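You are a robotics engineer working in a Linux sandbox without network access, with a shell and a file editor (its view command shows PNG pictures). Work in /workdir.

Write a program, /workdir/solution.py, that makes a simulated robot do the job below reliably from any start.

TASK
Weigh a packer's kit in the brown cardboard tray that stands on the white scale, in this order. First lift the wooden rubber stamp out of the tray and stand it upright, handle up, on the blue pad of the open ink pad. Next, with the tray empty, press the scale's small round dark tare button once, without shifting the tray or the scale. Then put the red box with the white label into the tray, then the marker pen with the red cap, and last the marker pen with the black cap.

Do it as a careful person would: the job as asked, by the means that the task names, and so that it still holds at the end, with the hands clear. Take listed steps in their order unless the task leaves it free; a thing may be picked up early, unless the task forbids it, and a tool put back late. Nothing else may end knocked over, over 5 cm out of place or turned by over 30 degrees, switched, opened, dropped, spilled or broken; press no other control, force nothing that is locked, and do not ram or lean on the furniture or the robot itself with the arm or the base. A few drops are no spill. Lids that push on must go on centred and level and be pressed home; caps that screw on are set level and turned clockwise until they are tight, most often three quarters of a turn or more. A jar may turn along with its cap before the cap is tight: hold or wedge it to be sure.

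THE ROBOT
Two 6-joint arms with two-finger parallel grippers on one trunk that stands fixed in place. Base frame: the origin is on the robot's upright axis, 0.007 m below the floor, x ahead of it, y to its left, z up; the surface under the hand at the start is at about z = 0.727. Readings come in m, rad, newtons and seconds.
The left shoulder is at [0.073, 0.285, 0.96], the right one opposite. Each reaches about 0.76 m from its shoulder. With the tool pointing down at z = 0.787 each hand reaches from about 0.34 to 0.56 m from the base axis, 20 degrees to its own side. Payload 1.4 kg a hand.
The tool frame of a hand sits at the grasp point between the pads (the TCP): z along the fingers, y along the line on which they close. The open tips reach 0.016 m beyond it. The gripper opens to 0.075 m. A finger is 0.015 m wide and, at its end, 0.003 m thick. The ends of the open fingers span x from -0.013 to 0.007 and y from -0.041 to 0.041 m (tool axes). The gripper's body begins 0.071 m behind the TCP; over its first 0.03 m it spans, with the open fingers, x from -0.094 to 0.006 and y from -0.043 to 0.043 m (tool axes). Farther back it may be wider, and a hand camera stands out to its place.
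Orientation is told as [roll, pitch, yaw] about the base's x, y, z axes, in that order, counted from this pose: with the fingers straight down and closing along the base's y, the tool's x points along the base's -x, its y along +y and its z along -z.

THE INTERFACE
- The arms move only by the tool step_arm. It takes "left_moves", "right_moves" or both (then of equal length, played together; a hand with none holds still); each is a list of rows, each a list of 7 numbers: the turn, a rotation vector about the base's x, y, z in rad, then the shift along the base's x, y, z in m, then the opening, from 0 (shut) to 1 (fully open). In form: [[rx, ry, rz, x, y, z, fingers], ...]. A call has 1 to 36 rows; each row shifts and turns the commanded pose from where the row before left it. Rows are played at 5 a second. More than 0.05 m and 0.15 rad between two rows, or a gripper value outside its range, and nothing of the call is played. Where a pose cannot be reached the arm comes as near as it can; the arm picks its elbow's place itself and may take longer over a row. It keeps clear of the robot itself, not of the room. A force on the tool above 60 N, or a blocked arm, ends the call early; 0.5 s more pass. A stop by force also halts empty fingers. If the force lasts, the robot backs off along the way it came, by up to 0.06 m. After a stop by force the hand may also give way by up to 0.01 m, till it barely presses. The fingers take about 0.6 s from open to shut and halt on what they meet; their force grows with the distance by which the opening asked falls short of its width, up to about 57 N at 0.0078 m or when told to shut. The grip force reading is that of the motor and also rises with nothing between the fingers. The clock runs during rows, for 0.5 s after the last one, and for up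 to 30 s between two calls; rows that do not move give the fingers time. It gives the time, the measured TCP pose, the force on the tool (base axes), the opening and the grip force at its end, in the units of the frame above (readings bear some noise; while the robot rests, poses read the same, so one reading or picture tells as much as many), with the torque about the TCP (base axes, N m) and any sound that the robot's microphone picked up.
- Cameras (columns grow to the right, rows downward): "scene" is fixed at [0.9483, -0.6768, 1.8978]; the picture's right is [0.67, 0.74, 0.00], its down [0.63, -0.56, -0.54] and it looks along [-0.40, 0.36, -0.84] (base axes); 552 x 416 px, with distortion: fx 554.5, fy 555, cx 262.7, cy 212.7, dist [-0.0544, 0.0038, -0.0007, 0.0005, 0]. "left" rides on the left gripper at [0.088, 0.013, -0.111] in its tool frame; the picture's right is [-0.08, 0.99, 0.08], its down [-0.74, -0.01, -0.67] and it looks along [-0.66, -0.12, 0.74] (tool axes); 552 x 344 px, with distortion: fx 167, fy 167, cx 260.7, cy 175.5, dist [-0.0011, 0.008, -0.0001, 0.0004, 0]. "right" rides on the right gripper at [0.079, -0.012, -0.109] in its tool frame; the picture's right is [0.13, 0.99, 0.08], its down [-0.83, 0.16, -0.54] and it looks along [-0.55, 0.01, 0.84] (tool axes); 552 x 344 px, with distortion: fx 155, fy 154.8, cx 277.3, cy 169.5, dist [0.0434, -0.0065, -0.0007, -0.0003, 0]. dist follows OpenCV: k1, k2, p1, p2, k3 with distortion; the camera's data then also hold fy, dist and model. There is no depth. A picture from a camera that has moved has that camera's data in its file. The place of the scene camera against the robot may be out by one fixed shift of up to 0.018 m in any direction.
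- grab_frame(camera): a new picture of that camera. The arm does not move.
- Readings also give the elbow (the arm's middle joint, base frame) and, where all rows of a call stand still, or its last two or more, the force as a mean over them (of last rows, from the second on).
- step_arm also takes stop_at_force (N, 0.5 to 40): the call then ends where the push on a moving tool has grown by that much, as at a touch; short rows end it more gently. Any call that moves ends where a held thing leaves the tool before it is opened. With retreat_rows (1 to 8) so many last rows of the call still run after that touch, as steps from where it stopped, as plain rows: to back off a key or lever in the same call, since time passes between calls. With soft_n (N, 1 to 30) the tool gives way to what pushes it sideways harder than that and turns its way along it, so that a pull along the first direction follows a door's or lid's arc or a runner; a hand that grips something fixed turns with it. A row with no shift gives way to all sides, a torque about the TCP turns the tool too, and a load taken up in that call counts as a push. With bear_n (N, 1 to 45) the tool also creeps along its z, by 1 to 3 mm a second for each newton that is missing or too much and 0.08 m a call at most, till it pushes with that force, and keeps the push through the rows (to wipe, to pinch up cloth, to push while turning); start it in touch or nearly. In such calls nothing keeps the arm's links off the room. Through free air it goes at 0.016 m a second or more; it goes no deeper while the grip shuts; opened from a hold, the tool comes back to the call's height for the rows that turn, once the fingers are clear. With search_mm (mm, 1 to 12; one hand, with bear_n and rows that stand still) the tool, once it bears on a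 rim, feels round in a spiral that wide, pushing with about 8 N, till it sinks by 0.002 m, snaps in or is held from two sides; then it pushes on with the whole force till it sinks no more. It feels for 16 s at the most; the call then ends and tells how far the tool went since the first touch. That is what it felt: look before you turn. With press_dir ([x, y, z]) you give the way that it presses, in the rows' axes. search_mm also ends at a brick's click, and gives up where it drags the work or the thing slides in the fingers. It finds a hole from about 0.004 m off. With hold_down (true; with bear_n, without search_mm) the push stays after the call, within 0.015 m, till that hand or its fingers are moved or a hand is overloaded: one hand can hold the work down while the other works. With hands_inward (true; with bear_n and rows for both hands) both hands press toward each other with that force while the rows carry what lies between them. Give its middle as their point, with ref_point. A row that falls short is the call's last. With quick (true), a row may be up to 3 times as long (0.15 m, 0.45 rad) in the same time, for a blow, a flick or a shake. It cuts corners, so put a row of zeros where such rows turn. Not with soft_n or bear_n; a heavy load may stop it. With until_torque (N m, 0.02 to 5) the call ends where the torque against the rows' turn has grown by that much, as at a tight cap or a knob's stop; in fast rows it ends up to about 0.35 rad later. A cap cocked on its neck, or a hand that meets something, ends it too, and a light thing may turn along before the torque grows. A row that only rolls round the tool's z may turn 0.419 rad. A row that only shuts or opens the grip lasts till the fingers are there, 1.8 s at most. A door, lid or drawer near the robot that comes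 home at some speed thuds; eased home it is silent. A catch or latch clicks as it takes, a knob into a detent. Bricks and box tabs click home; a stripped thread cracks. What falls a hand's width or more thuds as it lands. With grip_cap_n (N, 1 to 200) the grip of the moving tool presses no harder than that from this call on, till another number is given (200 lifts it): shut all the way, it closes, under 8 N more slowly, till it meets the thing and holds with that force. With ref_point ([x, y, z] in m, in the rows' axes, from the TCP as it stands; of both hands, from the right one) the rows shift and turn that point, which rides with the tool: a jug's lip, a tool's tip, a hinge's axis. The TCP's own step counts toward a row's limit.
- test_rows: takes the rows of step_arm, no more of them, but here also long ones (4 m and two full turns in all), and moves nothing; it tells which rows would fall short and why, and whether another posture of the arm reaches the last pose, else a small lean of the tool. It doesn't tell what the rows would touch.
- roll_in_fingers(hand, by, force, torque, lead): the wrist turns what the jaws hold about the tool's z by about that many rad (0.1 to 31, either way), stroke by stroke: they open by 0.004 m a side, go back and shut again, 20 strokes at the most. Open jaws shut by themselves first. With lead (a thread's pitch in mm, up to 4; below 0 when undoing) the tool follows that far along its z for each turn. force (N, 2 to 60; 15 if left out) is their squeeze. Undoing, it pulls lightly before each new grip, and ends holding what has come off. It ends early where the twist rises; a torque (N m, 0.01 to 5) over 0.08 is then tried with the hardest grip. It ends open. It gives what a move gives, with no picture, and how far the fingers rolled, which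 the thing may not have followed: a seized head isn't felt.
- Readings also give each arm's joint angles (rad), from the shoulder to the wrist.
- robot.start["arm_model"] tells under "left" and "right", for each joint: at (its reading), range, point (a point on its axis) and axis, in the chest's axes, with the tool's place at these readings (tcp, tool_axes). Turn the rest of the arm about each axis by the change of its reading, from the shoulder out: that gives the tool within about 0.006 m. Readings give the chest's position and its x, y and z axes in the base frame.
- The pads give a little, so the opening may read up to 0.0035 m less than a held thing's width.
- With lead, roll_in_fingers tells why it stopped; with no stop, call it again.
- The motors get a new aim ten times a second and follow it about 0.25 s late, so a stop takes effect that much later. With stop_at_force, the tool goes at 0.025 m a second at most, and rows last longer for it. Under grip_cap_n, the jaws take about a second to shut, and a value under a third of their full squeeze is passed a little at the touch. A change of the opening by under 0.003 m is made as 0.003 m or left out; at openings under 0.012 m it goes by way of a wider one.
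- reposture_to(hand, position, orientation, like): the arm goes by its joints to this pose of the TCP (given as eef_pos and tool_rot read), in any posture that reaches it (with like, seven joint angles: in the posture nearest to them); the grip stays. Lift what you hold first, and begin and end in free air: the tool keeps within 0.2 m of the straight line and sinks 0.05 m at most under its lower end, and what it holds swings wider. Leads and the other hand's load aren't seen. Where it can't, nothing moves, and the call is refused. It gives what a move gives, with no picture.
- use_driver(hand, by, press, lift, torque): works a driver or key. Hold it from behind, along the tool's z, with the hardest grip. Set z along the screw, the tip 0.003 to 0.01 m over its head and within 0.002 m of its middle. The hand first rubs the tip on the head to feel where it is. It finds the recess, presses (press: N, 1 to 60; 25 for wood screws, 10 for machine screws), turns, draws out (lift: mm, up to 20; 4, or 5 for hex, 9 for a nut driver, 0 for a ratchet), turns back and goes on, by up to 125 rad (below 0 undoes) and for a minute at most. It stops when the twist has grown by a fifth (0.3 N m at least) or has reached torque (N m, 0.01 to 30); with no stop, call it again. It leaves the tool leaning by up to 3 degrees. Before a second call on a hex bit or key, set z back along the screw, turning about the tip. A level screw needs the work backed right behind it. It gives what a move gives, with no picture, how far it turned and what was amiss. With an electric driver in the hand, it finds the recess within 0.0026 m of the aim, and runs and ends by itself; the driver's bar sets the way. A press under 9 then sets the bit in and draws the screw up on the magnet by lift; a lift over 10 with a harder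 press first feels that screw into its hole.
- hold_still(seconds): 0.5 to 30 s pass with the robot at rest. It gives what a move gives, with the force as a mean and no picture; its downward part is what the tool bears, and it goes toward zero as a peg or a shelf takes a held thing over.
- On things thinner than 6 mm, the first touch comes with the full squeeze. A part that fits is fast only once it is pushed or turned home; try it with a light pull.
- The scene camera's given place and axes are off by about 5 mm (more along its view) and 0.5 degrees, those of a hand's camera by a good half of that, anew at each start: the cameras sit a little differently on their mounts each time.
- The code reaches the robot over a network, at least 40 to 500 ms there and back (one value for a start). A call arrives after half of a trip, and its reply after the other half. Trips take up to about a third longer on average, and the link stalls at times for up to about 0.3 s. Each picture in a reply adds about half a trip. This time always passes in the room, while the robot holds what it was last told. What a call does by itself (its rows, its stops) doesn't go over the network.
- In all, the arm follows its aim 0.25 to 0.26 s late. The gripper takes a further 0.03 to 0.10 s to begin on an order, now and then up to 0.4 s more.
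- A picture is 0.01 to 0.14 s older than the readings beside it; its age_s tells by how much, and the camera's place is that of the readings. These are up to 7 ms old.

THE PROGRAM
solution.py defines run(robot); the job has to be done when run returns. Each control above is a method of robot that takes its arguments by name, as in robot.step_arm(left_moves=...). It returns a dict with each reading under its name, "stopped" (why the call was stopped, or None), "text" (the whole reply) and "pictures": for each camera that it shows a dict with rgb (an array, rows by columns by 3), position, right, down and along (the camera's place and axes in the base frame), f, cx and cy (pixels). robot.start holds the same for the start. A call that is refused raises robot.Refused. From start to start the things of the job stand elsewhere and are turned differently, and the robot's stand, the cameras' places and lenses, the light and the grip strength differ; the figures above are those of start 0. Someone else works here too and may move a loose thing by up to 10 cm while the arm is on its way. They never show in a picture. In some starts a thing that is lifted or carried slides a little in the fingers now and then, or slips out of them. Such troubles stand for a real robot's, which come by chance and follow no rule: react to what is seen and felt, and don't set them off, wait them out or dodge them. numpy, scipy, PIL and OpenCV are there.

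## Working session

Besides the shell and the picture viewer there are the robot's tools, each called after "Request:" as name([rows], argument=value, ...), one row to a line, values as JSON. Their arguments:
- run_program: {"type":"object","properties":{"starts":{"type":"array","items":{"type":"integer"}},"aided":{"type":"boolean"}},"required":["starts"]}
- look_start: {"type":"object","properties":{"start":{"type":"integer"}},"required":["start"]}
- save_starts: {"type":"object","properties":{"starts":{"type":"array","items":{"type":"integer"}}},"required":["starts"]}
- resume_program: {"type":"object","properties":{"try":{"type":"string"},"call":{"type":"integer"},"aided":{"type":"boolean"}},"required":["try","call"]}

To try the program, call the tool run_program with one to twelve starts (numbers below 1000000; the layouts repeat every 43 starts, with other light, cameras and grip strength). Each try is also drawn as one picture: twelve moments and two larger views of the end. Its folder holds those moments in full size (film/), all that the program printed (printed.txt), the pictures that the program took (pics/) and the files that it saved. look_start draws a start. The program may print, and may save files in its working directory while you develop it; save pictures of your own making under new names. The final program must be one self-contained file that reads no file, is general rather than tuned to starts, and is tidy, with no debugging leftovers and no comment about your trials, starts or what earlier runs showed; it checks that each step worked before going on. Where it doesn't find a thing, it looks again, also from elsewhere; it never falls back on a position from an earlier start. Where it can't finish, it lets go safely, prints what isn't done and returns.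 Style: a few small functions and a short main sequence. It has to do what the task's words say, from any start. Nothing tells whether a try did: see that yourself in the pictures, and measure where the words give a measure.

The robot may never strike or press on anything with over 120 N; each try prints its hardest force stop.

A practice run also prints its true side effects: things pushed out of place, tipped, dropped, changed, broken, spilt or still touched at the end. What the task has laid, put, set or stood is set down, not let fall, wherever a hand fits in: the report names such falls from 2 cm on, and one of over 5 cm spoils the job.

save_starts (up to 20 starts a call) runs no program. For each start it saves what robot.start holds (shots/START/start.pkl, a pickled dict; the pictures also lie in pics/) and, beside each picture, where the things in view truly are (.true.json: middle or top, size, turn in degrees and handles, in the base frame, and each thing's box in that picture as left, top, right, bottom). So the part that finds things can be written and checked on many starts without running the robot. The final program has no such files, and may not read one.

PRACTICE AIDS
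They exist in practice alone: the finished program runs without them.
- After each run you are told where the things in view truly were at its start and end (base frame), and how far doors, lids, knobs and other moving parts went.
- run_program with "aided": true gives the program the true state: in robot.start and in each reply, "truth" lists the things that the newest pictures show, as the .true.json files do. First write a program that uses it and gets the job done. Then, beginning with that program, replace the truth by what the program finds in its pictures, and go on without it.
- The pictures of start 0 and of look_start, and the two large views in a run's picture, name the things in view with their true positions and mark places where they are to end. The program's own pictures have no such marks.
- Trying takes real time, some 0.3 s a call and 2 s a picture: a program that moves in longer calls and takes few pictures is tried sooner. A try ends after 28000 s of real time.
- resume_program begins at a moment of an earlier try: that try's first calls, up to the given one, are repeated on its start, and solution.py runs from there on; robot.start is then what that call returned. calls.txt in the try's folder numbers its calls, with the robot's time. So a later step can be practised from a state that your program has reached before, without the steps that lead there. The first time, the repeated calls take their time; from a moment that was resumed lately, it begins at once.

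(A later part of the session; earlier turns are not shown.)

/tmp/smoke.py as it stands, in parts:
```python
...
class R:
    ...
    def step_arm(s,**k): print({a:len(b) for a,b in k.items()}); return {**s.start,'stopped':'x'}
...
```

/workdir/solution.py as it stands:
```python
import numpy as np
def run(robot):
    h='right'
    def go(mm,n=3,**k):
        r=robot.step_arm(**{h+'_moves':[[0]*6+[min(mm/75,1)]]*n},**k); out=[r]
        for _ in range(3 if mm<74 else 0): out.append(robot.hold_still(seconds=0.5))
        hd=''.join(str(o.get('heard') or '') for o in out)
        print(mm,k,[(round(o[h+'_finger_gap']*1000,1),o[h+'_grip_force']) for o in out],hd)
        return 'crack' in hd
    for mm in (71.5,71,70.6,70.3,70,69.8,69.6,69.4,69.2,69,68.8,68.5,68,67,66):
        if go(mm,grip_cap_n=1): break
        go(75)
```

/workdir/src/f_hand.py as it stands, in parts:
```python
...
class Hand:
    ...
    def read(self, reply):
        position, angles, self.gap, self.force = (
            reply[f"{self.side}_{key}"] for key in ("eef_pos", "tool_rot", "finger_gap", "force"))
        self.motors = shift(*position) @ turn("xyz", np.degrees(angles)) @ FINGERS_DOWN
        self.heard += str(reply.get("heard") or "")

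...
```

```bash
cd /workdir; cat > dev/gx_head.py <<'E'
import numpy as np
def run(robot):
    h=H
    def go(mm,n=3,holds=2,**k):
        r=robot.step_arm(**{h+'_moves':[[0]*6+[min(mm/75,1)]]*n},**k); out=[r]
        for _ in range(holds if mm<74 else 0): out.append(robot.hold_still(seconds=0.5))
        hd=''.join(str(o.get('heard') or '') for o in out)
        print(mm,*k.values(),'->',round(out[-1][h+'_finger_gap']*1000,1),round(np.mean([o[h+'_grip_force'] for o in out[-2:]]),1),hd,end=' | ')
        if 'crack' in hd: raise SystemExit
        return out[-1]
    try: body(robot,go)
    except SystemExit: pass
E
cat dev/gx_head.py - > solution.py <<'E'
H='right'
def body(robot,go):
    for i in range(8):
        go(0,5,grip_cap_n=1.5); go(75)
E
python - <<'E'
import pickle
L=pickle.load(open('/workdir/runs/034_start89/log.pkl','rb'))
print(L[76][1]); print(L[76][2]['text'])
E
```

```text
{'right_moves': [[0.0, 0.0, 0.0, 0.0, 0.0, 0.0, 0.0], [0.0, 0.0, 0.0, 0.0, 0.0, 0.0, 0.0], [0.0, 0.0, 0.0, 0.0, 0.0, 0.0, 0.0], [0.0, 0.0, 0.0, 0.0, 0.0, 0.0, 0.0], [0.0, 0.0, 0.0, 0.0, 0.0, 0.0, 0.0]], 'grip_cap_n': 1.5}
time_s: 134.6
left_eef_pos: [0.292, 0.4607, 0.9589]
left_tool_rot: [-0.033, 0.024, 0.012]
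left_force: [-2.4, -1.7, -1.8]
left_mean force: [-1.69, -1.81, -1.25]
left_wrist_torque: [0.05, 0.02, 0.03]
left_finger_gap: 0.0544
left_grip_force: 0.1
left_joint angles: [-0.538, 0.218, 0.0, 1.672, 1.288, 1.553, -0.525]
left_elbow: [0.1258, 0.3391, 1.2179]
right_eef_pos: [0.3741, -0.2229, 0.7476]
right_tool_rot: [0.009, -0.021, 0.839]
right_force: [-4.5, -0.4, 2.0]
right_mean force: [-1.28, -0.6, 1.47]
right_wrist_torque: [-0.02, -0.07, -0.01]
right_finger_gap: 0.0632
right_grip_force: 0.3
right_joint angles: [0.302, 0.656, 0.0, 1.951, 0.52, 1.553, -0.538]
right_elbow: [0.2329, -0.2461, 1.1688]
right joints allow a turn about the tool's z of: [2.793, -1.571]
chest position: [0.0001, -0.0, 0.9599]
chest axes: [[1.0, 0.0, 0.0], [0.0, 1.0, 0.0], [0.0, 0.0, 1.0]]
heard: crack
```

Request:
resume_program(try="034_start89", call=75)

```text
start 89: the program ran to its end; ended at 137 s after 3 calls; force stops 0; side effects: bag box broken; bag box is still touched; picture: runs/036_start89/film.png
truly, at the start (base frame, m): rubber stamp middle [0.383, 0.04, 0.772], turned 98.0 degrees; ink pad top [0.305, 0.244, 0.725], turned -13.0 degrees; packing scale tare button middle [0.28, -0.031, 0.73], slid to -0.0 (shut 0.0, open 0.002); sealed box of zip bags middle [0.366, -0.219, 0.728], turned 136.0 degrees; packing tray middle [0.383, 0.04, 0.754], turned 98.0 degrees; marker pen middle [0.574, -0.187, 0.72], turned 158.0 degrees; marker pen middle [0.488, 0.357, 0.72], turned -15.0 degrees; packing scale middle [0.357, 0.036, 0.72], turned -82.0 degrees; ink pad middle [0.313, 0.279, 0.719], turned -13.0 degrees
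truly, at the end (base frame, m): rubber stamp middle [0.305, 0.243, 0.764], turned 167.0 degrees; ink pad top [0.305, 0.244, 0.725], turned -13.0 degrees; packing scale tare button middle [0.28, -0.031, 0.73], slid to -0.0 (shut 0.0, open 0.002); sealed box of zip bags middle [0.374, -0.226, 0.728], turned 136.0 degrees; packing tray middle [0.383, 0.04, 0.754], turned 98.0 degrees; marker pen middle [0.574, -0.187, 0.72], turned 158.0 degrees; marker pen middle [0.488, 0.357, 0.72], turned -15.0 degrees; packing scale middle [0.357, 0.036, 0.72], turned -82.0 degrees; ink pad middle [0.313, 0.279, 0.719], turned -13.0 degrees; wooden bench dog middle [0.683, -0.515, 0.734], turned 96.0 degrees
truly, parts that move: packing scale tare button slides from 0 (shut) to 2 (open) mm: -0 at the start, -0 to -0 on the way, -0 at the end
0 1.5 -> 61.2 4.8 crack |
```

```bash
cd /workdir; cat dev/gx_head.py - > solution.py <<'E'
H='right'
def body(robot,go):
    for mm,cap in ((68,1),(64,1),(50,1),(68,1.5),(0,1),(64,1.5),(0,1.5)):
        for i in range(4):
            go(mm,5,grip_cap_n=cap); go(75)
        print()
E
```

```text
(no output)
```

Request:
resume_program(try="034_start89", call=75)

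```text
start 89: the program ran to its end; ended at 182 s after 35 calls; force stops 0; side effects: bag box broken; bag box is still touched; picture: runs/037_start89/film.png
truly, at the start (base frame, m): rubber stamp middle [0.383, 0.04, 0.772], turned 98.0 degrees; ink pad top [0.305, 0.244, 0.725], turned -13.0 degrees; packing scale tare button middle [0.28, -0.031, 0.73], slid to -0.0 (shut 0.0, open 0.002); sealed box of zip bags middle [0.366, -0.219, 0.728], turned 136.0 degrees; packing tray middle [0.383, 0.04, 0.754], turned 98.0 degrees; marker pen middle [0.574, -0.187, 0.72], turned 158.0 degrees; marker pen middle [0.488, 0.357, 0.72], turned -15.0 degrees; packing scale middle [0.357, 0.036, 0.72], turned -82.0 degrees; ink pad middle [0.313, 0.279, 0.719], turned -13.0 degrees
truly, at the end (base frame, m): rubber stamp middle [0.305, 0.243, 0.764], turned 167.0 degrees; ink pad top [0.305, 0.244, 0.725], turned -13.0 degrees; packing scale tare button middle [0.28, -0.031, 0.73], slid to -0.0 (shut 0.0, open 0.002); sealed box of zip bags middle [0.374, -0.226, 0.728], turned 136.0 degrees; packing tray middle [0.383, 0.04, 0.754], turned 98.0 degrees; marker pen middle [0.574, -0.187, 0.72], turned 158.0 degrees; marker pen middle [0.488, 0.357, 0.72], turned -15.0 degrees; packing scale middle [0.357, 0.036, 0.72], turned -82.0 degrees; ink pad middle [0.313, 0.279, 0.719], turned -13.0 degrees; wooden bench dog middle [0.683, -0.515, 0.734], turned 96.0 degrees
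truly, parts that move: packing scale tare button slides from 0 (shut) to 2 (open) mm: -0 at the start, -0 to -0 on the way, -0 at the end
68 1 -> 68.0 2.3  | 75 -> 75.2 0.0  | 68 1 -> 67.2 7.7  | 75 -> 75.2 0.2  | 68 1 -> 67.2 7.4  | 75 -> 75.2 0.1  | 68 1 -> 67.2 7.4  | 75 -> 75.2 0.0  | 
64 1 -> 65.2 3.8  | 75 -> 75.2 0.0  | 64 1 -> 64.4 8.4  | 75 -> 75.2 0.1  | 64 1 -> 64.4 7.8  | 75 -> 75.2 0.1  | 64 1 -> 64.4 8.0  | 75 -> 75.2 0.0  | 
50 1 -> 62.8 5.3 crack |
```

```bash
cd /workdir; cat > solution.py <<'E'
import numpy as np
def run(robot):
    h='right'
    def go(mm,n=4,**k):
        r=robot.step_arm(**{h+'_moves':[[0]*6+[min(mm/75,1)]]*n},**k)
        r=robot.hold_still(seconds=0.5)
        print(f"{mm}{'/%g'%k['grip_cap_n'] if k else ''}>{r[h+'_finger_gap']*1000:.1f}",end=' ')
    print(robot.start['right_finger_gap'] if 'right_finger_gap' in robot.start else '')
    for cap in (200,1.5):
        for mm in (0,0,23,55,55,60,64,66,68,69,70,71,71.5,72,73,74):
            go(mm,grip_cap_n=cap if mm else 10); go(75,grip_cap_n=cap); print('|',end=' ')
        print()
    for mm in (74.5,74,73.5,73,72.5,72,71.5,71,70.5,70,69.5,69,68.5,68,68.5,69,69.5,70,70.5,71,71.5,72,72.5,73,73.5,74,74.5,75): go(mm)
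E
```

```text
(no output)
```

Request:
resume_program(try="034_start100", call=1)

```text
start 100: the program ran to its end; ended at 326 s after 184 calls; force stops 0; side effects: none; picture: runs/038_start100/film.png
truly, at the start (base frame, m): rubber stamp middle [0.396, 0.469, 0.778], turned 126.0 degrees; ink pad top [0.174, 0.497, 0.731], turned 134.0 degrees; packing scale tare button middle [0.338, 0.359, 0.736], slid to -0.0 (shut 0.0, open 0.002); sealed box of zip bags middle [0.51, 0.287, 0.735], turned -125.0 degrees; packing tray middle [0.396, 0.469, 0.76], turned 126.0 degrees; marker pen middle [0.591, 0.431, 0.726], turned -18.0 degrees; marker pen middle [0.463, 0.781, 0.726], turned -62.0 degrees; packing scale middle [0.375, 0.454, 0.726], turned -54.0 degrees; ink pad middle [0.148, 0.472, 0.725], turned 134.0 degrees
truly, at the end (base frame, m): rubber stamp middle [0.396, 0.469, 0.778], turned 126.0 degrees; ink pad top [0.174, 0.497, 0.731], turned 134.0 degrees; packing scale tare button middle [0.338, 0.359, 0.736], slid to -0.0 (shut 0.0, open 0.002); sealed box of zip bags middle [0.51, 0.287, 0.735], turned -125.0 degrees; packing tray middle [0.396, 0.469, 0.76], turned 126.0 degrees; marker pen middle [0.591, 0.431, 0.726], turned -18.0 degrees; marker pen middle [0.463, 0.781, 0.726], turned -62.0 degrees; packing scale middle [0.375, 0.454, 0.726], turned -54.0 degrees; ink pad middle [0.148, 0.472, 0.725], turned 134.0 degrees
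truly, parts that move: packing scale tare button slides from 0 (shut) to 2 (open) mm: -0 at the start, -0 to -0 on the way, -0 at the end
0.0749
0/10>0.3 75/200>74.9 | 0/10>0.0 75/200>74.9 | 23/200>22.7 75/200>74.5 | 55/200>54.6 75/200>74.5 | 55/200>54.6 75/200>74.5 | 60/200>59.8 75/200>74.5 | 64/200>63.7 75/200>74.5 | 66/200>65.8 75/200>74.5 | 68/200>67.5 75/200>74.5 | 69/200>68.6 75/200>74.5 | 70/200>69.6 75/200>74.5 | 71/200>70.7 75/200>74.5 | 71.5/200>71.7 75/200>74.5 | 72/200>71.7 75/200>74.5 | 73/200>74.5 75/200>74.5 | 74/200>74.5 75/200>74.5 | 
0/10>0.0 75/1.5>74.5 | 0/10>0.3 75/1.5>74.9 | 23/1.5>20.6 75/1.5>74.9 | 55/1.5>53.9 75/1.5>74.9 | 55/1.5>53.9 75/1.5>74.9 | 60/1.5>59.8 75/1.5>74.9 | 64/1.5>63.0 75/1.5>74.9 | 66/1.5>66.1 75/1.5>74.9 | 68/1.5>67.9 75/1.5>74.9 | 69/1.5>68.9 75/1.5>74.9 | 70/1.5>68.9 75/1.5>74.9 | 71/1.5>68.9 75/1.5>74.9 | 71.5/1.5>71.7 75/1.5>74.9 | 72/1.5>71.7 75/1.5>74.9 | 73/1.5>71.1 75/1.5>74.9 | 74/1.5>71.7 75/1.5>74.9 | 
74.5>74.9 74>71.7 73.5>71.7 73>71.7 72.5>71.7 72>71.7 71.5>71.7 71>68.9 70.5>68.9 70>68.9 69.5>68.9 69>68.9 68.5>68.9 68>65.8 68.5>68.9 69>68.9 69.5>68.9 70>68.9 70.5>68.9 71>71.1 71.5>71.7 72>71.7 72.5>71.7 73>71.7 73.5>71.7 74>71.7 74.5>74.9 75>74.9
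```

Request:
resume_program(try="034_start89", call=1)

```text
start 89: the program ran to its end; ended at 266 s after 184 calls; force stops 0; side effects: none; picture: runs/039_start89/film.png
truly, at the start (base frame, m): rubber stamp middle [0.383, 0.04, 0.772], turned 98.0 degrees; ink pad top [0.305, 0.244, 0.725], turned -13.0 degrees; packing scale tare button middle [0.28, -0.031, 0.73], slid to -0.0 (shut 0.0, open 0.002); sealed box of zip bags middle [0.366, -0.219, 0.728], turned 136.0 degrees; packing tray middle [0.383, 0.04, 0.754], turned 98.0 degrees; marker pen middle [0.574, -0.187, 0.72], turned 158.0 degrees; marker pen middle [0.488, 0.357, 0.72], turned -15.0 degrees; packing scale middle [0.357, 0.036, 0.72], turned -82.0 degrees; ink pad middle [0.313, 0.279, 0.719], turned -13.0 degrees
truly, at the end (base frame, m): rubber stamp middle [0.383, 0.04, 0.772], turned 98.0 degrees; ink pad top [0.305, 0.244, 0.725], turned -13.0 degrees; packing scale tare button middle [0.28, -0.031, 0.73], slid to -0.0 (shut 0.0, open 0.002); sealed box of zip bags middle [0.366, -0.219, 0.728], turned 136.0 degrees; packing tray middle [0.383, 0.04, 0.754], turned 98.0 degrees; marker pen middle [0.574, -0.187, 0.72], turned 158.0 degrees; marker pen middle [0.488, 0.357, 0.72], turned -15.0 degrees; packing scale middle [0.357, 0.036, 0.72], turned -82.0 degrees; ink pad middle [0.313, 0.279, 0.719], turned -13.0 degrees
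truly, parts that move: packing scale tare button slides from 0 (shut) to 2 (open) mm: -0 at the start, -0 to -0 on the way, -0 at the end
0.0752
0/10>0.0 75/200>74.8 | 0/10>0.0 75/200>74.8 | 23/200>23.2 75/200>75.2 | 55/200>55.2 75/200>75.2 | 55/200>55.2 75/200>75.2 | 60/200>60.0 75/200>75.2 | 64/200>64.0 75/200>75.2 | 66/200>66.0 75/200>75.2 | 68/200>68.0 75/200>75.2 | 69/200>68.8 75/200>75.2 | 70/200>70.0 75/200>75.2 | 71/200>71.2 75/200>75.2 | 71.5/200>71.2 75/200>75.2 | 72/200>72.0 75/200>75.2 | 73/200>75.2 75/200>75.2 | 74/200>75.2 75/200>75.2 | 
0/10>0.0 75/1.5>74.8 | 0/10>0.0 75/1.5>74.8 | 23/1.5>24.0 75/1.5>74.8 | 55/1.5>54.0 75/1.5>74.8 | 55/1.5>54.0 75/1.5>74.8 | 60/1.5>60.0 75/1.5>75.2 | 64/1.5>63.2 75/1.5>75.2 | 66/1.5>66.0 75/1.5>75.2 | 68/1.5>66.0 75/1.5>74.8 | 69/1.5>68.8 75/1.5>74.8 | 70/1.5>68.8 75/1.5>74.8 | 71/1.5>70.8 75/1.5>74.8 | 71.5/1.5>72.0 75/1.5>74.8 | 72/1.5>70.8 75/1.5>74.8 | 73/1.5>72.0 75/1.5>74.8 | 74/1.5>72.0 75/1.5>74.8 | 
74.5>74.8 74>72.0 73.5>72.0 73>72.0 72.5>72.0 72>72.0 71.5>72.0 71>68.8 70.5>68.8 70>68.8 69.5>68.8 69>68.8 68.5>68.8 68>68.0 68.5>68.0 69>68.0 69.5>68.0 70>68.0 70.5>70.8 71>70.8 71.5>70.8 72>70.8 72.5>70.8 73>70.8 73.5>70.8 74>74.0 74.5>74.0 75>74.0
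```

```bash
cd /workdir; cat dev/gx_head.py - > solution.py <<'E'
H='right'
def body(robot,go):
    for mm in (71,70.5,70,69.7,69.4,69.2,69,69,69,69,68.8,68.8,69,68.6,69,68.4,69,68.2,69,68,69):
        go(mm,2,grip_cap_n=200); go(mm+3.1,2,holds=0); print()
E
```

```text
(no output)
```

Request:
resume_program(try="034_start89", call=75)

```text
start 89: the program ran to its end; ended at 157 s after 23 calls; force stops 0; side effects: bag box broken; the hand isn't clear of bag box; picture: runs/040_start89/film.png
truly, at the start (base frame, m): rubber stamp middle [0.383, 0.04, 0.772], turned 98.0 degrees; ink pad top [0.305, 0.244, 0.725], turned -13.0 degrees; packing scale tare button middle [0.28, -0.031, 0.73], slid to -0.0 (shut 0.0, open 0.002); sealed box of zip bags middle [0.366, -0.219, 0.728], turned 136.0 degrees; packing tray middle [0.383, 0.04, 0.754], turned 98.0 degrees; marker pen middle [0.574, -0.187, 0.72], turned 158.0 degrees; marker pen middle [0.488, 0.357, 0.72], turned -15.0 degrees; packing scale middle [0.357, 0.036, 0.72], turned -82.0 degrees; ink pad middle [0.313, 0.279, 0.719], turned -13.0 degrees
truly, at the end (base frame, m): rubber stamp middle [0.305, 0.243, 0.764], turned 167.0 degrees; ink pad top [0.305, 0.244, 0.725], turned -13.0 degrees; packing scale tare button middle [0.28, -0.031, 0.73], slid to -0.0 (shut 0.0, open 0.002); sealed box of zip bags middle [0.375, -0.227, 0.728], turned 136.0 degrees; packing tray middle [0.383, 0.04, 0.754], turned 98.0 degrees; marker pen middle [0.574, -0.187, 0.72], turned 158.0 degrees; marker pen middle [0.488, 0.357, 0.72], turned -15.0 degrees; packing scale middle [0.357, 0.036, 0.72], turned -82.0 degrees; ink pad middle [0.313, 0.279, 0.719], turned -13.0 degrees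; wooden bench dog middle [0.683, -0.515, 0.734], turned 96.0 degrees
truly, parts that move: packing scale tare button slides from 0 (shut) to 2 (open) mm: -0 at the start, -0 to -0 on the way, -0 at the end
71 200 -> 70.4 0.3  | 74.1 -> 74.4 0.0  | 
70.5 200 -> 70.4 0.0  | 73.6 -> 73.6 0.1  | 
70 200 -> 69.6 0.9  | 73.1 -> 72.8 0.1  | 
69.7 200 -> 70.0 0.7  | 72.8 -> 72.8 0.2  | 
69.4 200 -> 69.6 2.8  | 72.5 -> 72.4 0.1  | 
69.2 200 -> 69.2 0.1 crack |
```

```bash
cd /workdir; cat dev/gx_head.py - > solution.py <<'E'
H='right'
def body(robot,go):
    for i in range(6):
        go(71,2,holds=0,grip_cap_n=200); go(75,2); go(69,5,grip_cap_n=1.5); go(75,5); print()
    for i in range(4):
        go(71.9,2,holds=0,grip_cap_n=200); go(69,5,grip_cap_n=1.5); go(75,5); print()
    for i in range(6):
        go(69,5,grip_cap_n=1.5); go(75,5)
E
```

```text
(no output)
```

Request:
resume_program(try="034_start89", call=75)

```text
start 89: the program ran to its end; ended at 240 s after 80 calls; force stops 0; side effects: the hand isn't clear of bag box; picture: runs/041_start89/film.png
truly, at the start (base frame, m): rubber stamp middle [0.383, 0.04, 0.772], turned 98.0 degrees; ink pad top [0.305, 0.244, 0.725], turned -13.0 degrees; packing scale tare button middle [0.28, -0.031, 0.73], slid to -0.0 (shut 0.0, open 0.002); sealed box of zip bags middle [0.366, -0.219, 0.728], turned 136.0 degrees; packing tray middle [0.383, 0.04, 0.754], turned 98.0 degrees; marker pen middle [0.574, -0.187, 0.72], turned 158.0 degrees; marker pen middle [0.488, 0.357, 0.72], turned -15.0 degrees; packing scale middle [0.357, 0.036, 0.72], turned -82.0 degrees; ink pad middle [0.313, 0.279, 0.719], turned -13.0 degrees
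truly, at the end (base frame, m): rubber stamp middle [0.305, 0.243, 0.764], turned 167.0 degrees; ink pad top [0.305, 0.244, 0.725], turned -13.0 degrees; packing scale tare button middle [0.28, -0.031, 0.73], slid to -0.0 (shut 0.0, open 0.002); sealed box of zip bags middle [0.374, -0.227, 0.728], turned 135.0 degrees; packing tray middle [0.383, 0.04, 0.754], turned 98.0 degrees; marker pen middle [0.574, -0.187, 0.72], turned 158.0 degrees; marker pen middle [0.488, 0.357, 0.72], turned -15.0 degrees; packing scale middle [0.357, 0.036, 0.72], turned -82.0 degrees; ink pad middle [0.313, 0.279, 0.719], turned -13.0 degrees; wooden bench dog middle [0.683, -0.515, 0.734], turned 96.0 degrees
truly, parts that move: packing scale tare button slides from 0 (shut) to 2 (open) mm: -0 at the start, -0 to -0 on the way, -0 at the end
71 200 -> 70.4 0.1  | 75 -> 74.4 0.0  | 69 1.5 -> 68.8 6.4  | 75 -> 74.8 0.0  | 
71 200 -> 70.8 0.0  | 75 -> 74.8 0.1  | 69 1.5 -> 69.2 2.8  | 75 -> 75.2 0.2  | 
71 200 -> 71.2 0.2  | 75 -> 75.2 0.2  | 69 1.5 -> 69.6 2.2  | 75 -> 75.2 0.0  | 
71 200 -> 71.2 0.0  | 75 -> 75.2 0.0  | 69 1.5 -> 69.6 2.7  | 75 -> 75.2 0.2  | 
71 200 -> 71.2 0.0  | 75 -> 75.2 0.1  | 69 1.5 -> 68.8 5.0  | 75 -> 74.8 0.2  | 
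71 200 -> 70.8 0.1  | 75 -> 74.8 0.1  | 69 1.5 -> 69.6 2.5  | 75 -> 75.2 0.1  | 
71.9 200 -> 72.0 0.1  | 69 1.5 -> 69.6 2.2  | 75 -> 75.2 0.1  | 
71.9 200 -> 72.0 0.0  | 69 1.5 -> 69.6 2.4  | 75 -> 75.2 0.0  | 
71.9 200 -> 72.0 0.1  | 69 1.5 -> 68.8 4.9  | 75 -> 74.8 0.1  | 
71.9 200 -> 72.0 0.1  | 69 1.5 -> 69.6 3.0  | 75 -> 75.2 0.0  | 
69 1.5 -> 69.6 2.4  | 75 -> 74.4 0.1  | 69 1.5 -> 69.2 3.8  | 75 -> 75.2 0.0  | 69 1.5 -> 69.6 2.6  | 75 -> 75.2 0.1  | 69 1.5 -> 69.6 2.2  | 75 -> 75.2 0.0  | 69 1.5 -> 69.6 2.8  | 75 -> 75.2 0.0  | 69 1.5 -> 69.6 2.2  | 75 -> 75.2 0.1  |
```

Request:
resume_program(try="034_start94", call=68)

```text
start 94: the program ran to its end; ended at 264 s after 80 calls; force stops 0; side effects: the hand isn't clear of bag box; picture: runs/042_start94/film.png
truly, at the start (base frame, m): rubber stamp middle [0.438, 0.05, 0.786], turned 85.0 degrees; ink pad top [0.383, 0.232, 0.739], turned -96.0 degrees; packing scale tare button middle [0.322, 0.004, 0.744], slid to -0.0 (shut 0.0, open 0.002); sealed box of zip bags middle [0.481, -0.216, 0.743], turned -98.0 degrees; packing tray middle [0.438, 0.05, 0.768], turned 85.0 degrees; marker pen middle [0.588, -0.136, 0.734], turned 80.0 degrees; marker pen middle [0.664, 0.171, 0.734], turned -6.0 degrees; ink pad middle [0.419, 0.228, 0.733], turned -96.0 degrees; packing scale middle [0.412, 0.052, 0.734], turned -95.0 degrees
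truly, at the end (base frame, m): rubber stamp middle [0.383, 0.232, 0.778], turned 84.0 degrees; ink pad top [0.383, 0.232, 0.739], turned -96.0 degrees; packing scale tare button middle [0.322, 0.004, 0.744], slid to -0.0 (shut 0.0, open 0.002); sealed box of zip bags middle [0.48, -0.226, 0.743], turned -98.0 degrees; packing tray middle [0.438, 0.05, 0.768], turned 85.0 degrees; marker pen middle [0.588, -0.136, 0.734], turned 80.0 degrees; marker pen middle [0.664, 0.171, 0.734], turned -6.0 degrees; packing scale middle [0.412, 0.052, 0.734], turned -95.0 degrees; ink pad middle [0.419, 0.228, 0.733], turned -96.0 degrees; wooden bench dog middle [0.646, -0.581, 0.748], turned 90.0 degrees; empty zip bag middle [0.735, -0.585, 0.73]; empty zip bag middle [0.743, -0.576, 0.731]; empty zip bag middle [0.741, -0.583, 0.731]
truly, parts that move: packing scale tare button slides from 0 (shut) to 2 (open) mm: -0 at the start, -0 to 1.2 on the way, -0 at the end
71 200 -> 71.0 0.3  | 75 -> 75.1 0.0  | 69 1.5 -> 69.9 4.6  | 75 -> 74.7 0.1  | 
71 200 -> 70.7 0.1  | 75 -> 74.7 0.1  | 69 1.5 -> 69.6 5.0  | 75 -> 74.7 0.1  | 
71 200 -> 70.7 0.1  | 75 -> 74.7 0.0  | 69 1.5 -> 69.6 5.6  | 75 -> 74.7 0.3  | 
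71 200 -> 70.7 0.0  | 75 -> 74.7 0.0  | 69 1.5 -> 69.6 5.8  | 75 -> 74.7 0.0  | 
71 200 -> 70.7 0.0  | 75 -> 74.7 0.1  | 69 1.5 -> 69.6 5.6  | 75 -> 74.7 0.0  | 
71 200 -> 70.7 0.1  | 75 -> 74.7 0.2  | 69 1.5 -> 69.6 5.8  | 75 -> 74.7 0.1  | 
71.9 200 -> 71.8 0.1  | 69 1.5 -> 69.6 6.0  | 75 -> 74.7 0.1  | 
71.9 200 -> 71.8 0.1  | 69 1.5 -> 69.6 10.4  | 75 -> 75.1 0.0  | 
71.9 200 -> 72.2 0.1  | 69 1.5 -> 69.9 4.8  | 75 -> 74.7 0.0  | 
71.9 200 -> 71.8 0.0  | 69 1.5 -> 69.6 5.4  | 75 -> 74.7 0.1  | 
69 1.5 -> 69.6 5.8  | 75 -> 74.7 0.1  | 69 1.5 -> 69.6 10.4  | 75 -> 75.1 0.1  | 69 1.5 -> 69.9 4.6  | 75 -> 74.7 0.0  | 69 1.5 -> 69.6 5.4  | 75 -> 74.7 0.1  | 69 1.5 -> 69.6 5.8  | 75 -> 74.7 0.0  | 69 1.5 -> 69.6 5.4  | 75 -> 74.7 0.0  |
```

```bash
cd /workdir; cat > solution.py <<'E'
import numpy as np,pickle
def run(robot):
    h='right'; D=[]; rng=np.random.default_rng(0)
    def go(mm,cap,n=4):
        r=robot.step_arm(**{h+'_moves':[[0]*6+[min(mm/75,1)]]*n},grip_cap_n=cap)
        s=robot.hold_still(seconds=1); t=robot.hold_still(seconds=0.5)
        D.append((mm,cap,*[round(x[h+'_finger_gap']*1000,1) for x in (r,s,t)]))
    for mm in (73,69,75,70,71,72,73,74,75,74,73,72,71,70,69,75,72.5,75,72.1,75,71.9,75,68.3,75): go(mm,200)
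    for i in range(12): go(69,1.5); go(75,1.5)
    for i in range(12): go(69,1.5); go(75,200)
    for i in range(6): go(0,10); go(75,200); go(69,200); go(75,200)
    for i in range(6): go(69,9); go(75,9)
    for mm in (74,73,72,71,70.5,70,69.5,68.5,68,67): go(mm,1.5); go(75,200); go(69,200); go(75,200)
    pickle.dump(D,open('d.pkl','wb'))
E
```

```text
(no output)
```

Request:
resume_program(try="034_start98", call=1)

```text
start 98: the program ran to its end; ended at 665 s after 444 calls; force stops 0; side effects: none; picture: runs/043_start98/film.png
truly, at the start (base frame, m): rubber stamp middle [0.539, -0.07, 0.787], turned 74.0 degrees; ink pad top [0.431, 0.156, 0.74], turned -80.0 degrees; packing scale tare button middle [0.416, -0.091, 0.745], slid to -0.0 (shut 0.0, open 0.002); sealed box of zip bags middle [0.394, -0.347, 0.744], turned 167.0 degrees; packing tray middle [0.539, -0.07, 0.769], turned 74.0 degrees; marker pen middle [0.622, -0.259, 0.735], turned -176.0 degrees; marker pen middle [0.662, 0.055, 0.735], turned -21.0 degrees; ink pad middle [0.467, 0.163, 0.734], turned -80.0 degrees; packing scale middle [0.514, -0.063, 0.735], turned -106.0 degrees
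truly, at the end (base frame, m): rubber stamp middle [0.539, -0.07, 0.787], turned 74.0 degrees; ink pad top [0.431, 0.156, 0.74], turned -80.0 degrees; packing scale tare button middle [0.416, -0.091, 0.745], slid to -0.0 (shut 0.0, open 0.002); sealed box of zip bags middle [0.394, -0.347, 0.744], turned 167.0 degrees; packing tray middle [0.539, -0.07, 0.769], turned 74.0 degrees; marker pen middle [0.622, -0.259, 0.735], turned -176.0 degrees; marker pen middle [0.662, 0.055, 0.735], turned -21.0 degrees; ink pad middle [0.467, 0.163, 0.734], turned -80.0 degrees; packing scale middle [0.514, -0.063, 0.735], turned -106.0 degrees
truly, parts that move: packing scale tare button slides from 0 (shut) to 2 (open) mm: -0 at the start, -0 to -0 on the way, -0 at the end
```

```bash
cd /workdir; cat > dev/gx_show.py <<'E'
import pickle,glob
D=pickle.load(open(sorted(glob.glob('/workdir/runs/*/d.pkl'))[-1],'rb'))
print(' '.join(f"{m}{'' if c==200 else '/%g'%c}>"+(f"{a}~{b}~" if abs(b-t)>.15 else f"{a}~" if abs(a-t)>.15 and m else '')+f"{t}" for m,c,a,b,t in D))
E
python dev/gx_show.py
```

```text
73>75.1 69>68.9 75>75.1 70>70.0 71>70.0 72>70.0 73>73.1 74>73.1 75>73.1 74>73.1 73>73.1 72>73.1 71>73.1 70>70.0 69>70.0 75>75.1 72.5>75.1 75>75.1 72.1>72.0 75>75.1 71.9>72.0 75>75.1 68.3>68.0 75>75.1 69/1.5>69.1 75/1.5>75.1 69/1.5>68.9 75/1.5>75.1 69/1.5>68.9 75/1.5>75.1 69/1.5>68.9 75/1.5>75.1 69/1.5>68.9 75/1.5>75.1 69/1.5>68.9 75/1.5>75.1 69/1.5>68.9 75/1.5>75.1 69/1.5>68.9 75/1.5>75.1 69/1.5>68.9 75/1.5>75.1 69/1.5>69.1 75/1.5>75.1 69/1.5>68.9 75/1.5>75.1 69/1.5>68.9 75/1.5>75.1 69/1.5>68.9 75>75.1 69/1.5>68.9 75>75.1 69/1.5>69.1 75>75.1 69/1.5>68.9 75>75.1 69/1.5>68.9 75>75.1 69/1.5>68.9 75>75.1 69/1.5>68.9 75>75.1 69/1.5>68.9 75>75.1 69/1.5>68.9 75>75.1 69/1.5>69.1 75>75.1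 69/1.5>69.1 75>75.1 69/1.5>68.9 75>75.1 0/10>0.2 75>75.1 69>68.9 75>75.1 0/10>0.0 75>75.1 69>68.9 75>75.1 0/10>0.2 75>74.7 69>68.8 75>74.7 0/10>0.0 75>75.1 69>68.9 75>75.1 0/10>0.0 75>74.7 69>68.8 75>74.7 0/10>0.0 75>74.7 69>68.8 75>74.7 69/9>68.8 75/9>74.7 69/9>68.8 75/9>74.7 69/9>68.9 75/9>75.1 69/9>68.9 75/9>75.1 69/9>68.9 75/9>75.1 69/9>69.1 75/9>75.1 74/1.5>72.0 75>75.1 69>68.9 75>75.1 73/1.5>72.0 75>75.1 69>68.9 75>75.1 72/1.5>72.0 75>75.1 69>68.9 75>75.1 71/1.5>71.8~68.9 75>74.9 69>68.9 75>74.9 70.5/1.5>68.9 75>74.9 69>68.9 75>74.9 70/1.5>68.9 75>74.9 69>68.9 75>74.9 69.5/1.5>69.1 75>75.1 69>68.9 75>75.1 68.5/1.5>68.9 75>75.1 69>68.9 75>75.1 68/1.5>68.0 75>75.1 69>68.9 75>75.1 67/1.5>66.1 75>75.1 69>68.9 75>75.1
```

```bash
cd /workdir; cat > solution.py <<'E'
import numpy as np,time
def run(robot):
    h='right'; rng=np.random.default_rng(1)
    def go(mm,n=5,holds=3,**k):
        out=[robot.step_arm(**{h+'_moves':[[0]*6+[min(mm/75,1)]]*n},**k)]
        for _ in range(holds): out.append(robot.hold_still(seconds=0.5+rng.random()*.1))
        hd=''.join(str(o.get('heard') or '') for o in out)
        return round(out[-1][h+'_finger_gap']*1000,1),round(np.mean([o[h+'_grip_force'] for o in out[-3:]]),1),hd
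    o=0
    for mm,cap,N in ((70,1.5,22),(70.5,1.5,12),(69.5,1.5,12),(0,1.5,22),(70,1.5,3)):
        print('\n',mm,cap,end=': ')
        for i in range(N):
            g,f,hd=go(mm,grip_cap_n=cap); print(f"{'' if o>75 else '(%.1f)'%o}{round(g*10)%100}:{f}{hd}",end=' ')
            if hd: return
            o=go(75,holds=0)[0]
E
```

```text
(no output)
```

Request:
resume_program(try="034_start89", call=75)

```text
start 89: the program ran to its end; ended at 633 s after 355 calls; force stops 0; side effects: the hand isn't clear of bag box; picture: runs/044_start89/film.png
truly, at the start (base frame, m): rubber stamp middle [0.383, 0.04, 0.772], turned 98.0 degrees; ink pad top [0.305, 0.244, 0.725], turned -13.0 degrees; packing scale tare button middle [0.28, -0.031, 0.73], slid to -0.0 (shut 0.0, open 0.002); sealed box of zip bags middle [0.366, -0.219, 0.728], turned 136.0 degrees; packing tray middle [0.383, 0.04, 0.754], turned 98.0 degrees; marker pen middle [0.574, -0.187, 0.72], turned 158.0 degrees; marker pen middle [0.488, 0.357, 0.72], turned -15.0 degrees; packing scale middle [0.357, 0.036, 0.72], turned -82.0 degrees; ink pad middle [0.313, 0.279, 0.719], turned -13.0 degrees
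truly, at the end (base frame, m): rubber stamp middle [0.305, 0.243, 0.764], turned 167.0 degrees; ink pad top [0.305, 0.244, 0.725], turned -13.0 degrees; packing scale tare button middle [0.28, -0.031, 0.73], slid to -0.0 (shut 0.0, open 0.002); sealed box of zip bags middle [0.374, -0.227, 0.728], turned 136.0 degrees; packing tray middle [0.383, 0.04, 0.754], turned 98.0 degrees; marker pen middle [0.574, -0.187, 0.72], turned 158.0 degrees; marker pen middle [0.488, 0.357, 0.72], turned -15.0 degrees; packing scale middle [0.357, 0.036, 0.72], turned -82.0 degrees; ink pad middle [0.313, 0.279, 0.719], turned -13.0 degrees; wooden bench dog middle [0.683, -0.515, 0.734], turned 96.0 degrees
truly, parts that move: packing scale tare button slides from 0 (shut) to 2 (open) mm: -0 at the start, -0 to -0 on the way, -0 at the end

 70 1.5: (0.0)4:0.3 (74.4)92:3.2 96:2.4 96:2.4 96:2.4 96:2.2 96:2.3 96:2.2 96:2.4 96:2.4 96:2.5 96:2.4 96:2.0 96:2.2 96:2.2 96:2.0 96:2.5 96:2.7 96:2.3 96:2.5 96:2.7 96:2.1 
 70.5 1.5: 96:2.5 12:0.0 96:2.4 96:2.3 96:2.4 96:2.5 96:2.2 96:2.6 96:2.4 96:2.2 96:2.3 96:2.4 
 69.5 1.5: 96:2.7 96:2.3 96:2.3 96:2.4 96:2.2 96:2.5 96:2.5 96:2.5 96:2.4 96:2.6 96:2.6 96:2.5 
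 0 1.5: 96:2.6 96:2.8 96:2.4 96:2.4 96:2.8 96:1.9 96:2.6 96:2.7 96:2.4 96:2.7 96:2.6 96:2.4 96:2.4 96:2.2 96:2.5 96:2.3 96:2.2 96:2.5 96:2.4 96:2.8 96:2.2 96:2.4 
 70 1.5: 96:2.4 96:2.7 96:2.5
```

Request:
resume_program(try="034_start94", call=68)

```text
start 94: the program ran to its end; ended at 707 s after 355 calls; force stops 0; side effects: the hand isn't clear of bag box; picture: runs/045_start94/film.png
truly, at the start (base frame, m): rubber stamp middle [0.438, 0.05, 0.786], turned 85.0 degrees; ink pad top [0.383, 0.232, 0.739], turned -96.0 degrees; packing scale tare button middle [0.322, 0.004, 0.744], slid to -0.0 (shut 0.0, open 0.002); sealed box of zip bags middle [0.481, -0.216, 0.743], turned -98.0 degrees; packing tray middle [0.438, 0.05, 0.768], turned 85.0 degrees; marker pen middle [0.588, -0.136, 0.734], turned 80.0 degrees; marker pen middle [0.664, 0.171, 0.734], turned -6.0 degrees; ink pad middle [0.419, 0.228, 0.733], turned -96.0 degrees; packing scale middle [0.412, 0.052, 0.734], turned -95.0 degrees
truly, at the end (base frame, m): rubber stamp middle [0.383, 0.232, 0.778], turned 84.0 degrees; ink pad top [0.383, 0.232, 0.739], turned -96.0 degrees; packing scale tare button middle [0.322, 0.004, 0.744], slid to -0.0 (shut 0.0, open 0.002); sealed box of zip bags middle [0.48, -0.224, 0.743], turned -98.0 degrees; packing tray middle [0.438, 0.05, 0.768], turned 85.0 degrees; marker pen middle [0.588, -0.136, 0.734], turned 80.0 degrees; marker pen middle [0.664, 0.171, 0.734], turned -6.0 degrees; packing scale middle [0.412, 0.052, 0.734], turned -95.0 degrees; ink pad middle [0.419, 0.228, 0.733], turned -96.0 degrees; wooden bench dog middle [0.646, -0.581, 0.748], turned 90.0 degrees; empty zip bag middle [0.735,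 -0.585, 0.73]; empty zip bag middle [0.743, -0.576, 0.731]; empty zip bag middle [0.741, -0.583, 0.731]
truly, parts that move: packing scale tare button slides from 0 (shut) to 2 (open) mm: -0 at the start, -0 to -0 on the way, -0 at the end

 70 1.5: (0.0)96:8.7 99:4.5 (74.7)96:5.7 (74.7)96:5.6 (74.7)96:6.0 (74.7)96:5.9 (74.7)96:5.4 (74.7)96:6.0 (74.7)96:5.9 (74.7)96:5.9 (74.7)96:5.9 (74.7)7:0.0 (74.7)96:5.9 (74.7)96:5.8 (74.7)96:6.2 (74.7)96:5.7 (74.7)96:6.3 (74.7)96:5.8 (74.7)96:5.4 (74.7)7:0.0 (74.7)96:5.3 (74.7)96:5.7 
 70.5 1.5: (74.7)7:0.1 (74.7)96:5.8 (74.7)96:6.2 (74.7)7:0.0 (74.7)96:5.8 (74.7)96:6.1 (74.7)96:5.6 (74.7)96:5.9 (74.7)96:5.8 (74.7)96:6.1 (74.7)96:5.7 (74.7)96:6.0 
 69.5 1.5: (74.7)96:5.7 (74.7)96:5.4 (74.7)96:5.4 (74.7)96:5.5 (74.7)96:5.6 (74.7)96:5.7 (74.7)96:5.9 (74.7)96:10.3 96:4.6 (74.7)96:4.9 (74.7)96:5.7 (74.7)96:5.7 
 0 1.5: (74.7)96:5.9 (74.7)96:5.8 (74.7)96:5.8 (74.7)96:5.7 (74.7)96:5.9 (74.7)96:5.8 (74.7)96:5.7 (74.7)96:6.0 (74.7)96:5.9 (74.7)96:5.8 (74.7)96:6.1 (74.7)96:6.1 99:3.9 (74.7)96:5.4 (74.7)96:5.6 (74.7)96:5.7 (74.7)96:6.2 99:4.1 (74.7)96:5.1 (74.7)96:5.1 (74.7)96:6.2 96:4.3 
 70 1.5: (74.7)96:5.2 (74.7)96:5.5 (74.7)7:0.0
```

```bash
cd /workdir; python - <<'E'
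s=open('solution.py').read()
i=s.index('    o=0')
open('dev/gx2_head.py','w').write(s[:i])
open('solution.py','w').write(s[:i]+'''    o=0
    for pre,mm,cap,N in ((72.6,69.6,8,5),(72.3,69.2,8,8),(72,69,8,16),(75,69,8,8)):
        print('\\n',pre,mm,cap,end=': ')
        for i in range(N):
            if pre>72 and not o: print(go(71,holds=0,grip_cap_n=8),go(75,holds=0),go(69.6,holds=0,grip_cap_n=1.5))
            o=go(pre,holds=0,grip_cap_n=cap)[0]
            g,f,hd=go(mm,grip_cap_n=cap); print(f"({o}){round(g*10)%100}:{f}{hd}",end=' ')
            if hd: return
''')
E
```

```text
(no output)
```

Request:
resume_program(try="034_start89", call=75)

```text
start 89: the program ran to its end; ended at 177 s after 33 calls; force stops 0; side effects: bag box broken; the hand isn't clear of bag box; picture: runs/046_start89/film.png
truly, at the start (base frame, m): rubber stamp middle [0.383, 0.04, 0.772], turned 98.0 degrees; ink pad top [0.305, 0.244, 0.725], turned -13.0 degrees; packing scale tare button middle [0.28, -0.031, 0.73], slid to -0.0 (shut 0.0, open 0.002); sealed box of zip bags middle [0.366, -0.219, 0.728], turned 136.0 degrees; packing tray middle [0.383, 0.04, 0.754], turned 98.0 degrees; marker pen middle [0.574, -0.187, 0.72], turned 158.0 degrees; marker pen middle [0.488, 0.357, 0.72], turned -15.0 degrees; packing scale middle [0.357, 0.036, 0.72], turned -82.0 degrees; ink pad middle [0.313, 0.279, 0.719], turned -13.0 degrees
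truly, at the end (base frame, m): rubber stamp middle [0.305, 0.243, 0.764], turned 167.0 degrees; ink pad top [0.305, 0.244, 0.725], turned -13.0 degrees; packing scale tare button middle [0.28, -0.031, 0.73], slid to -0.0 (shut 0.0, open 0.002); sealed box of zip bags middle [0.374, -0.227, 0.728], turned 135.0 degrees; packing tray middle [0.383, 0.04, 0.754], turned 98.0 degrees; marker pen middle [0.574, -0.187, 0.72], turned 158.0 degrees; marker pen middle [0.488, 0.357, 0.72], turned -15.0 degrees; packing scale middle [0.357, 0.036, 0.72], turned -82.0 degrees; ink pad middle [0.313, 0.279, 0.719], turned -13.0 degrees; wooden bench dog middle [0.683, -0.515, 0.734], turned 96.0 degrees
truly, parts that move: packing scale tare button slides from 0 (shut) to 2 (open) mm: -0 at the start, -0 to -0 on the way, -0 at the end

 72.6 69.6 8: (70.4, np.float64(0.1), '') (74.4, np.float64(0.0), '') (69.2, np.float64(3.3), '')
(72.0)96:1.8 (72.4)96:1.2 (72.8)0:1.0 (72.8)0:1.2 (72.8)96:2.5 
 72.3 69.2 8: (72.4)92:0.1crack
```

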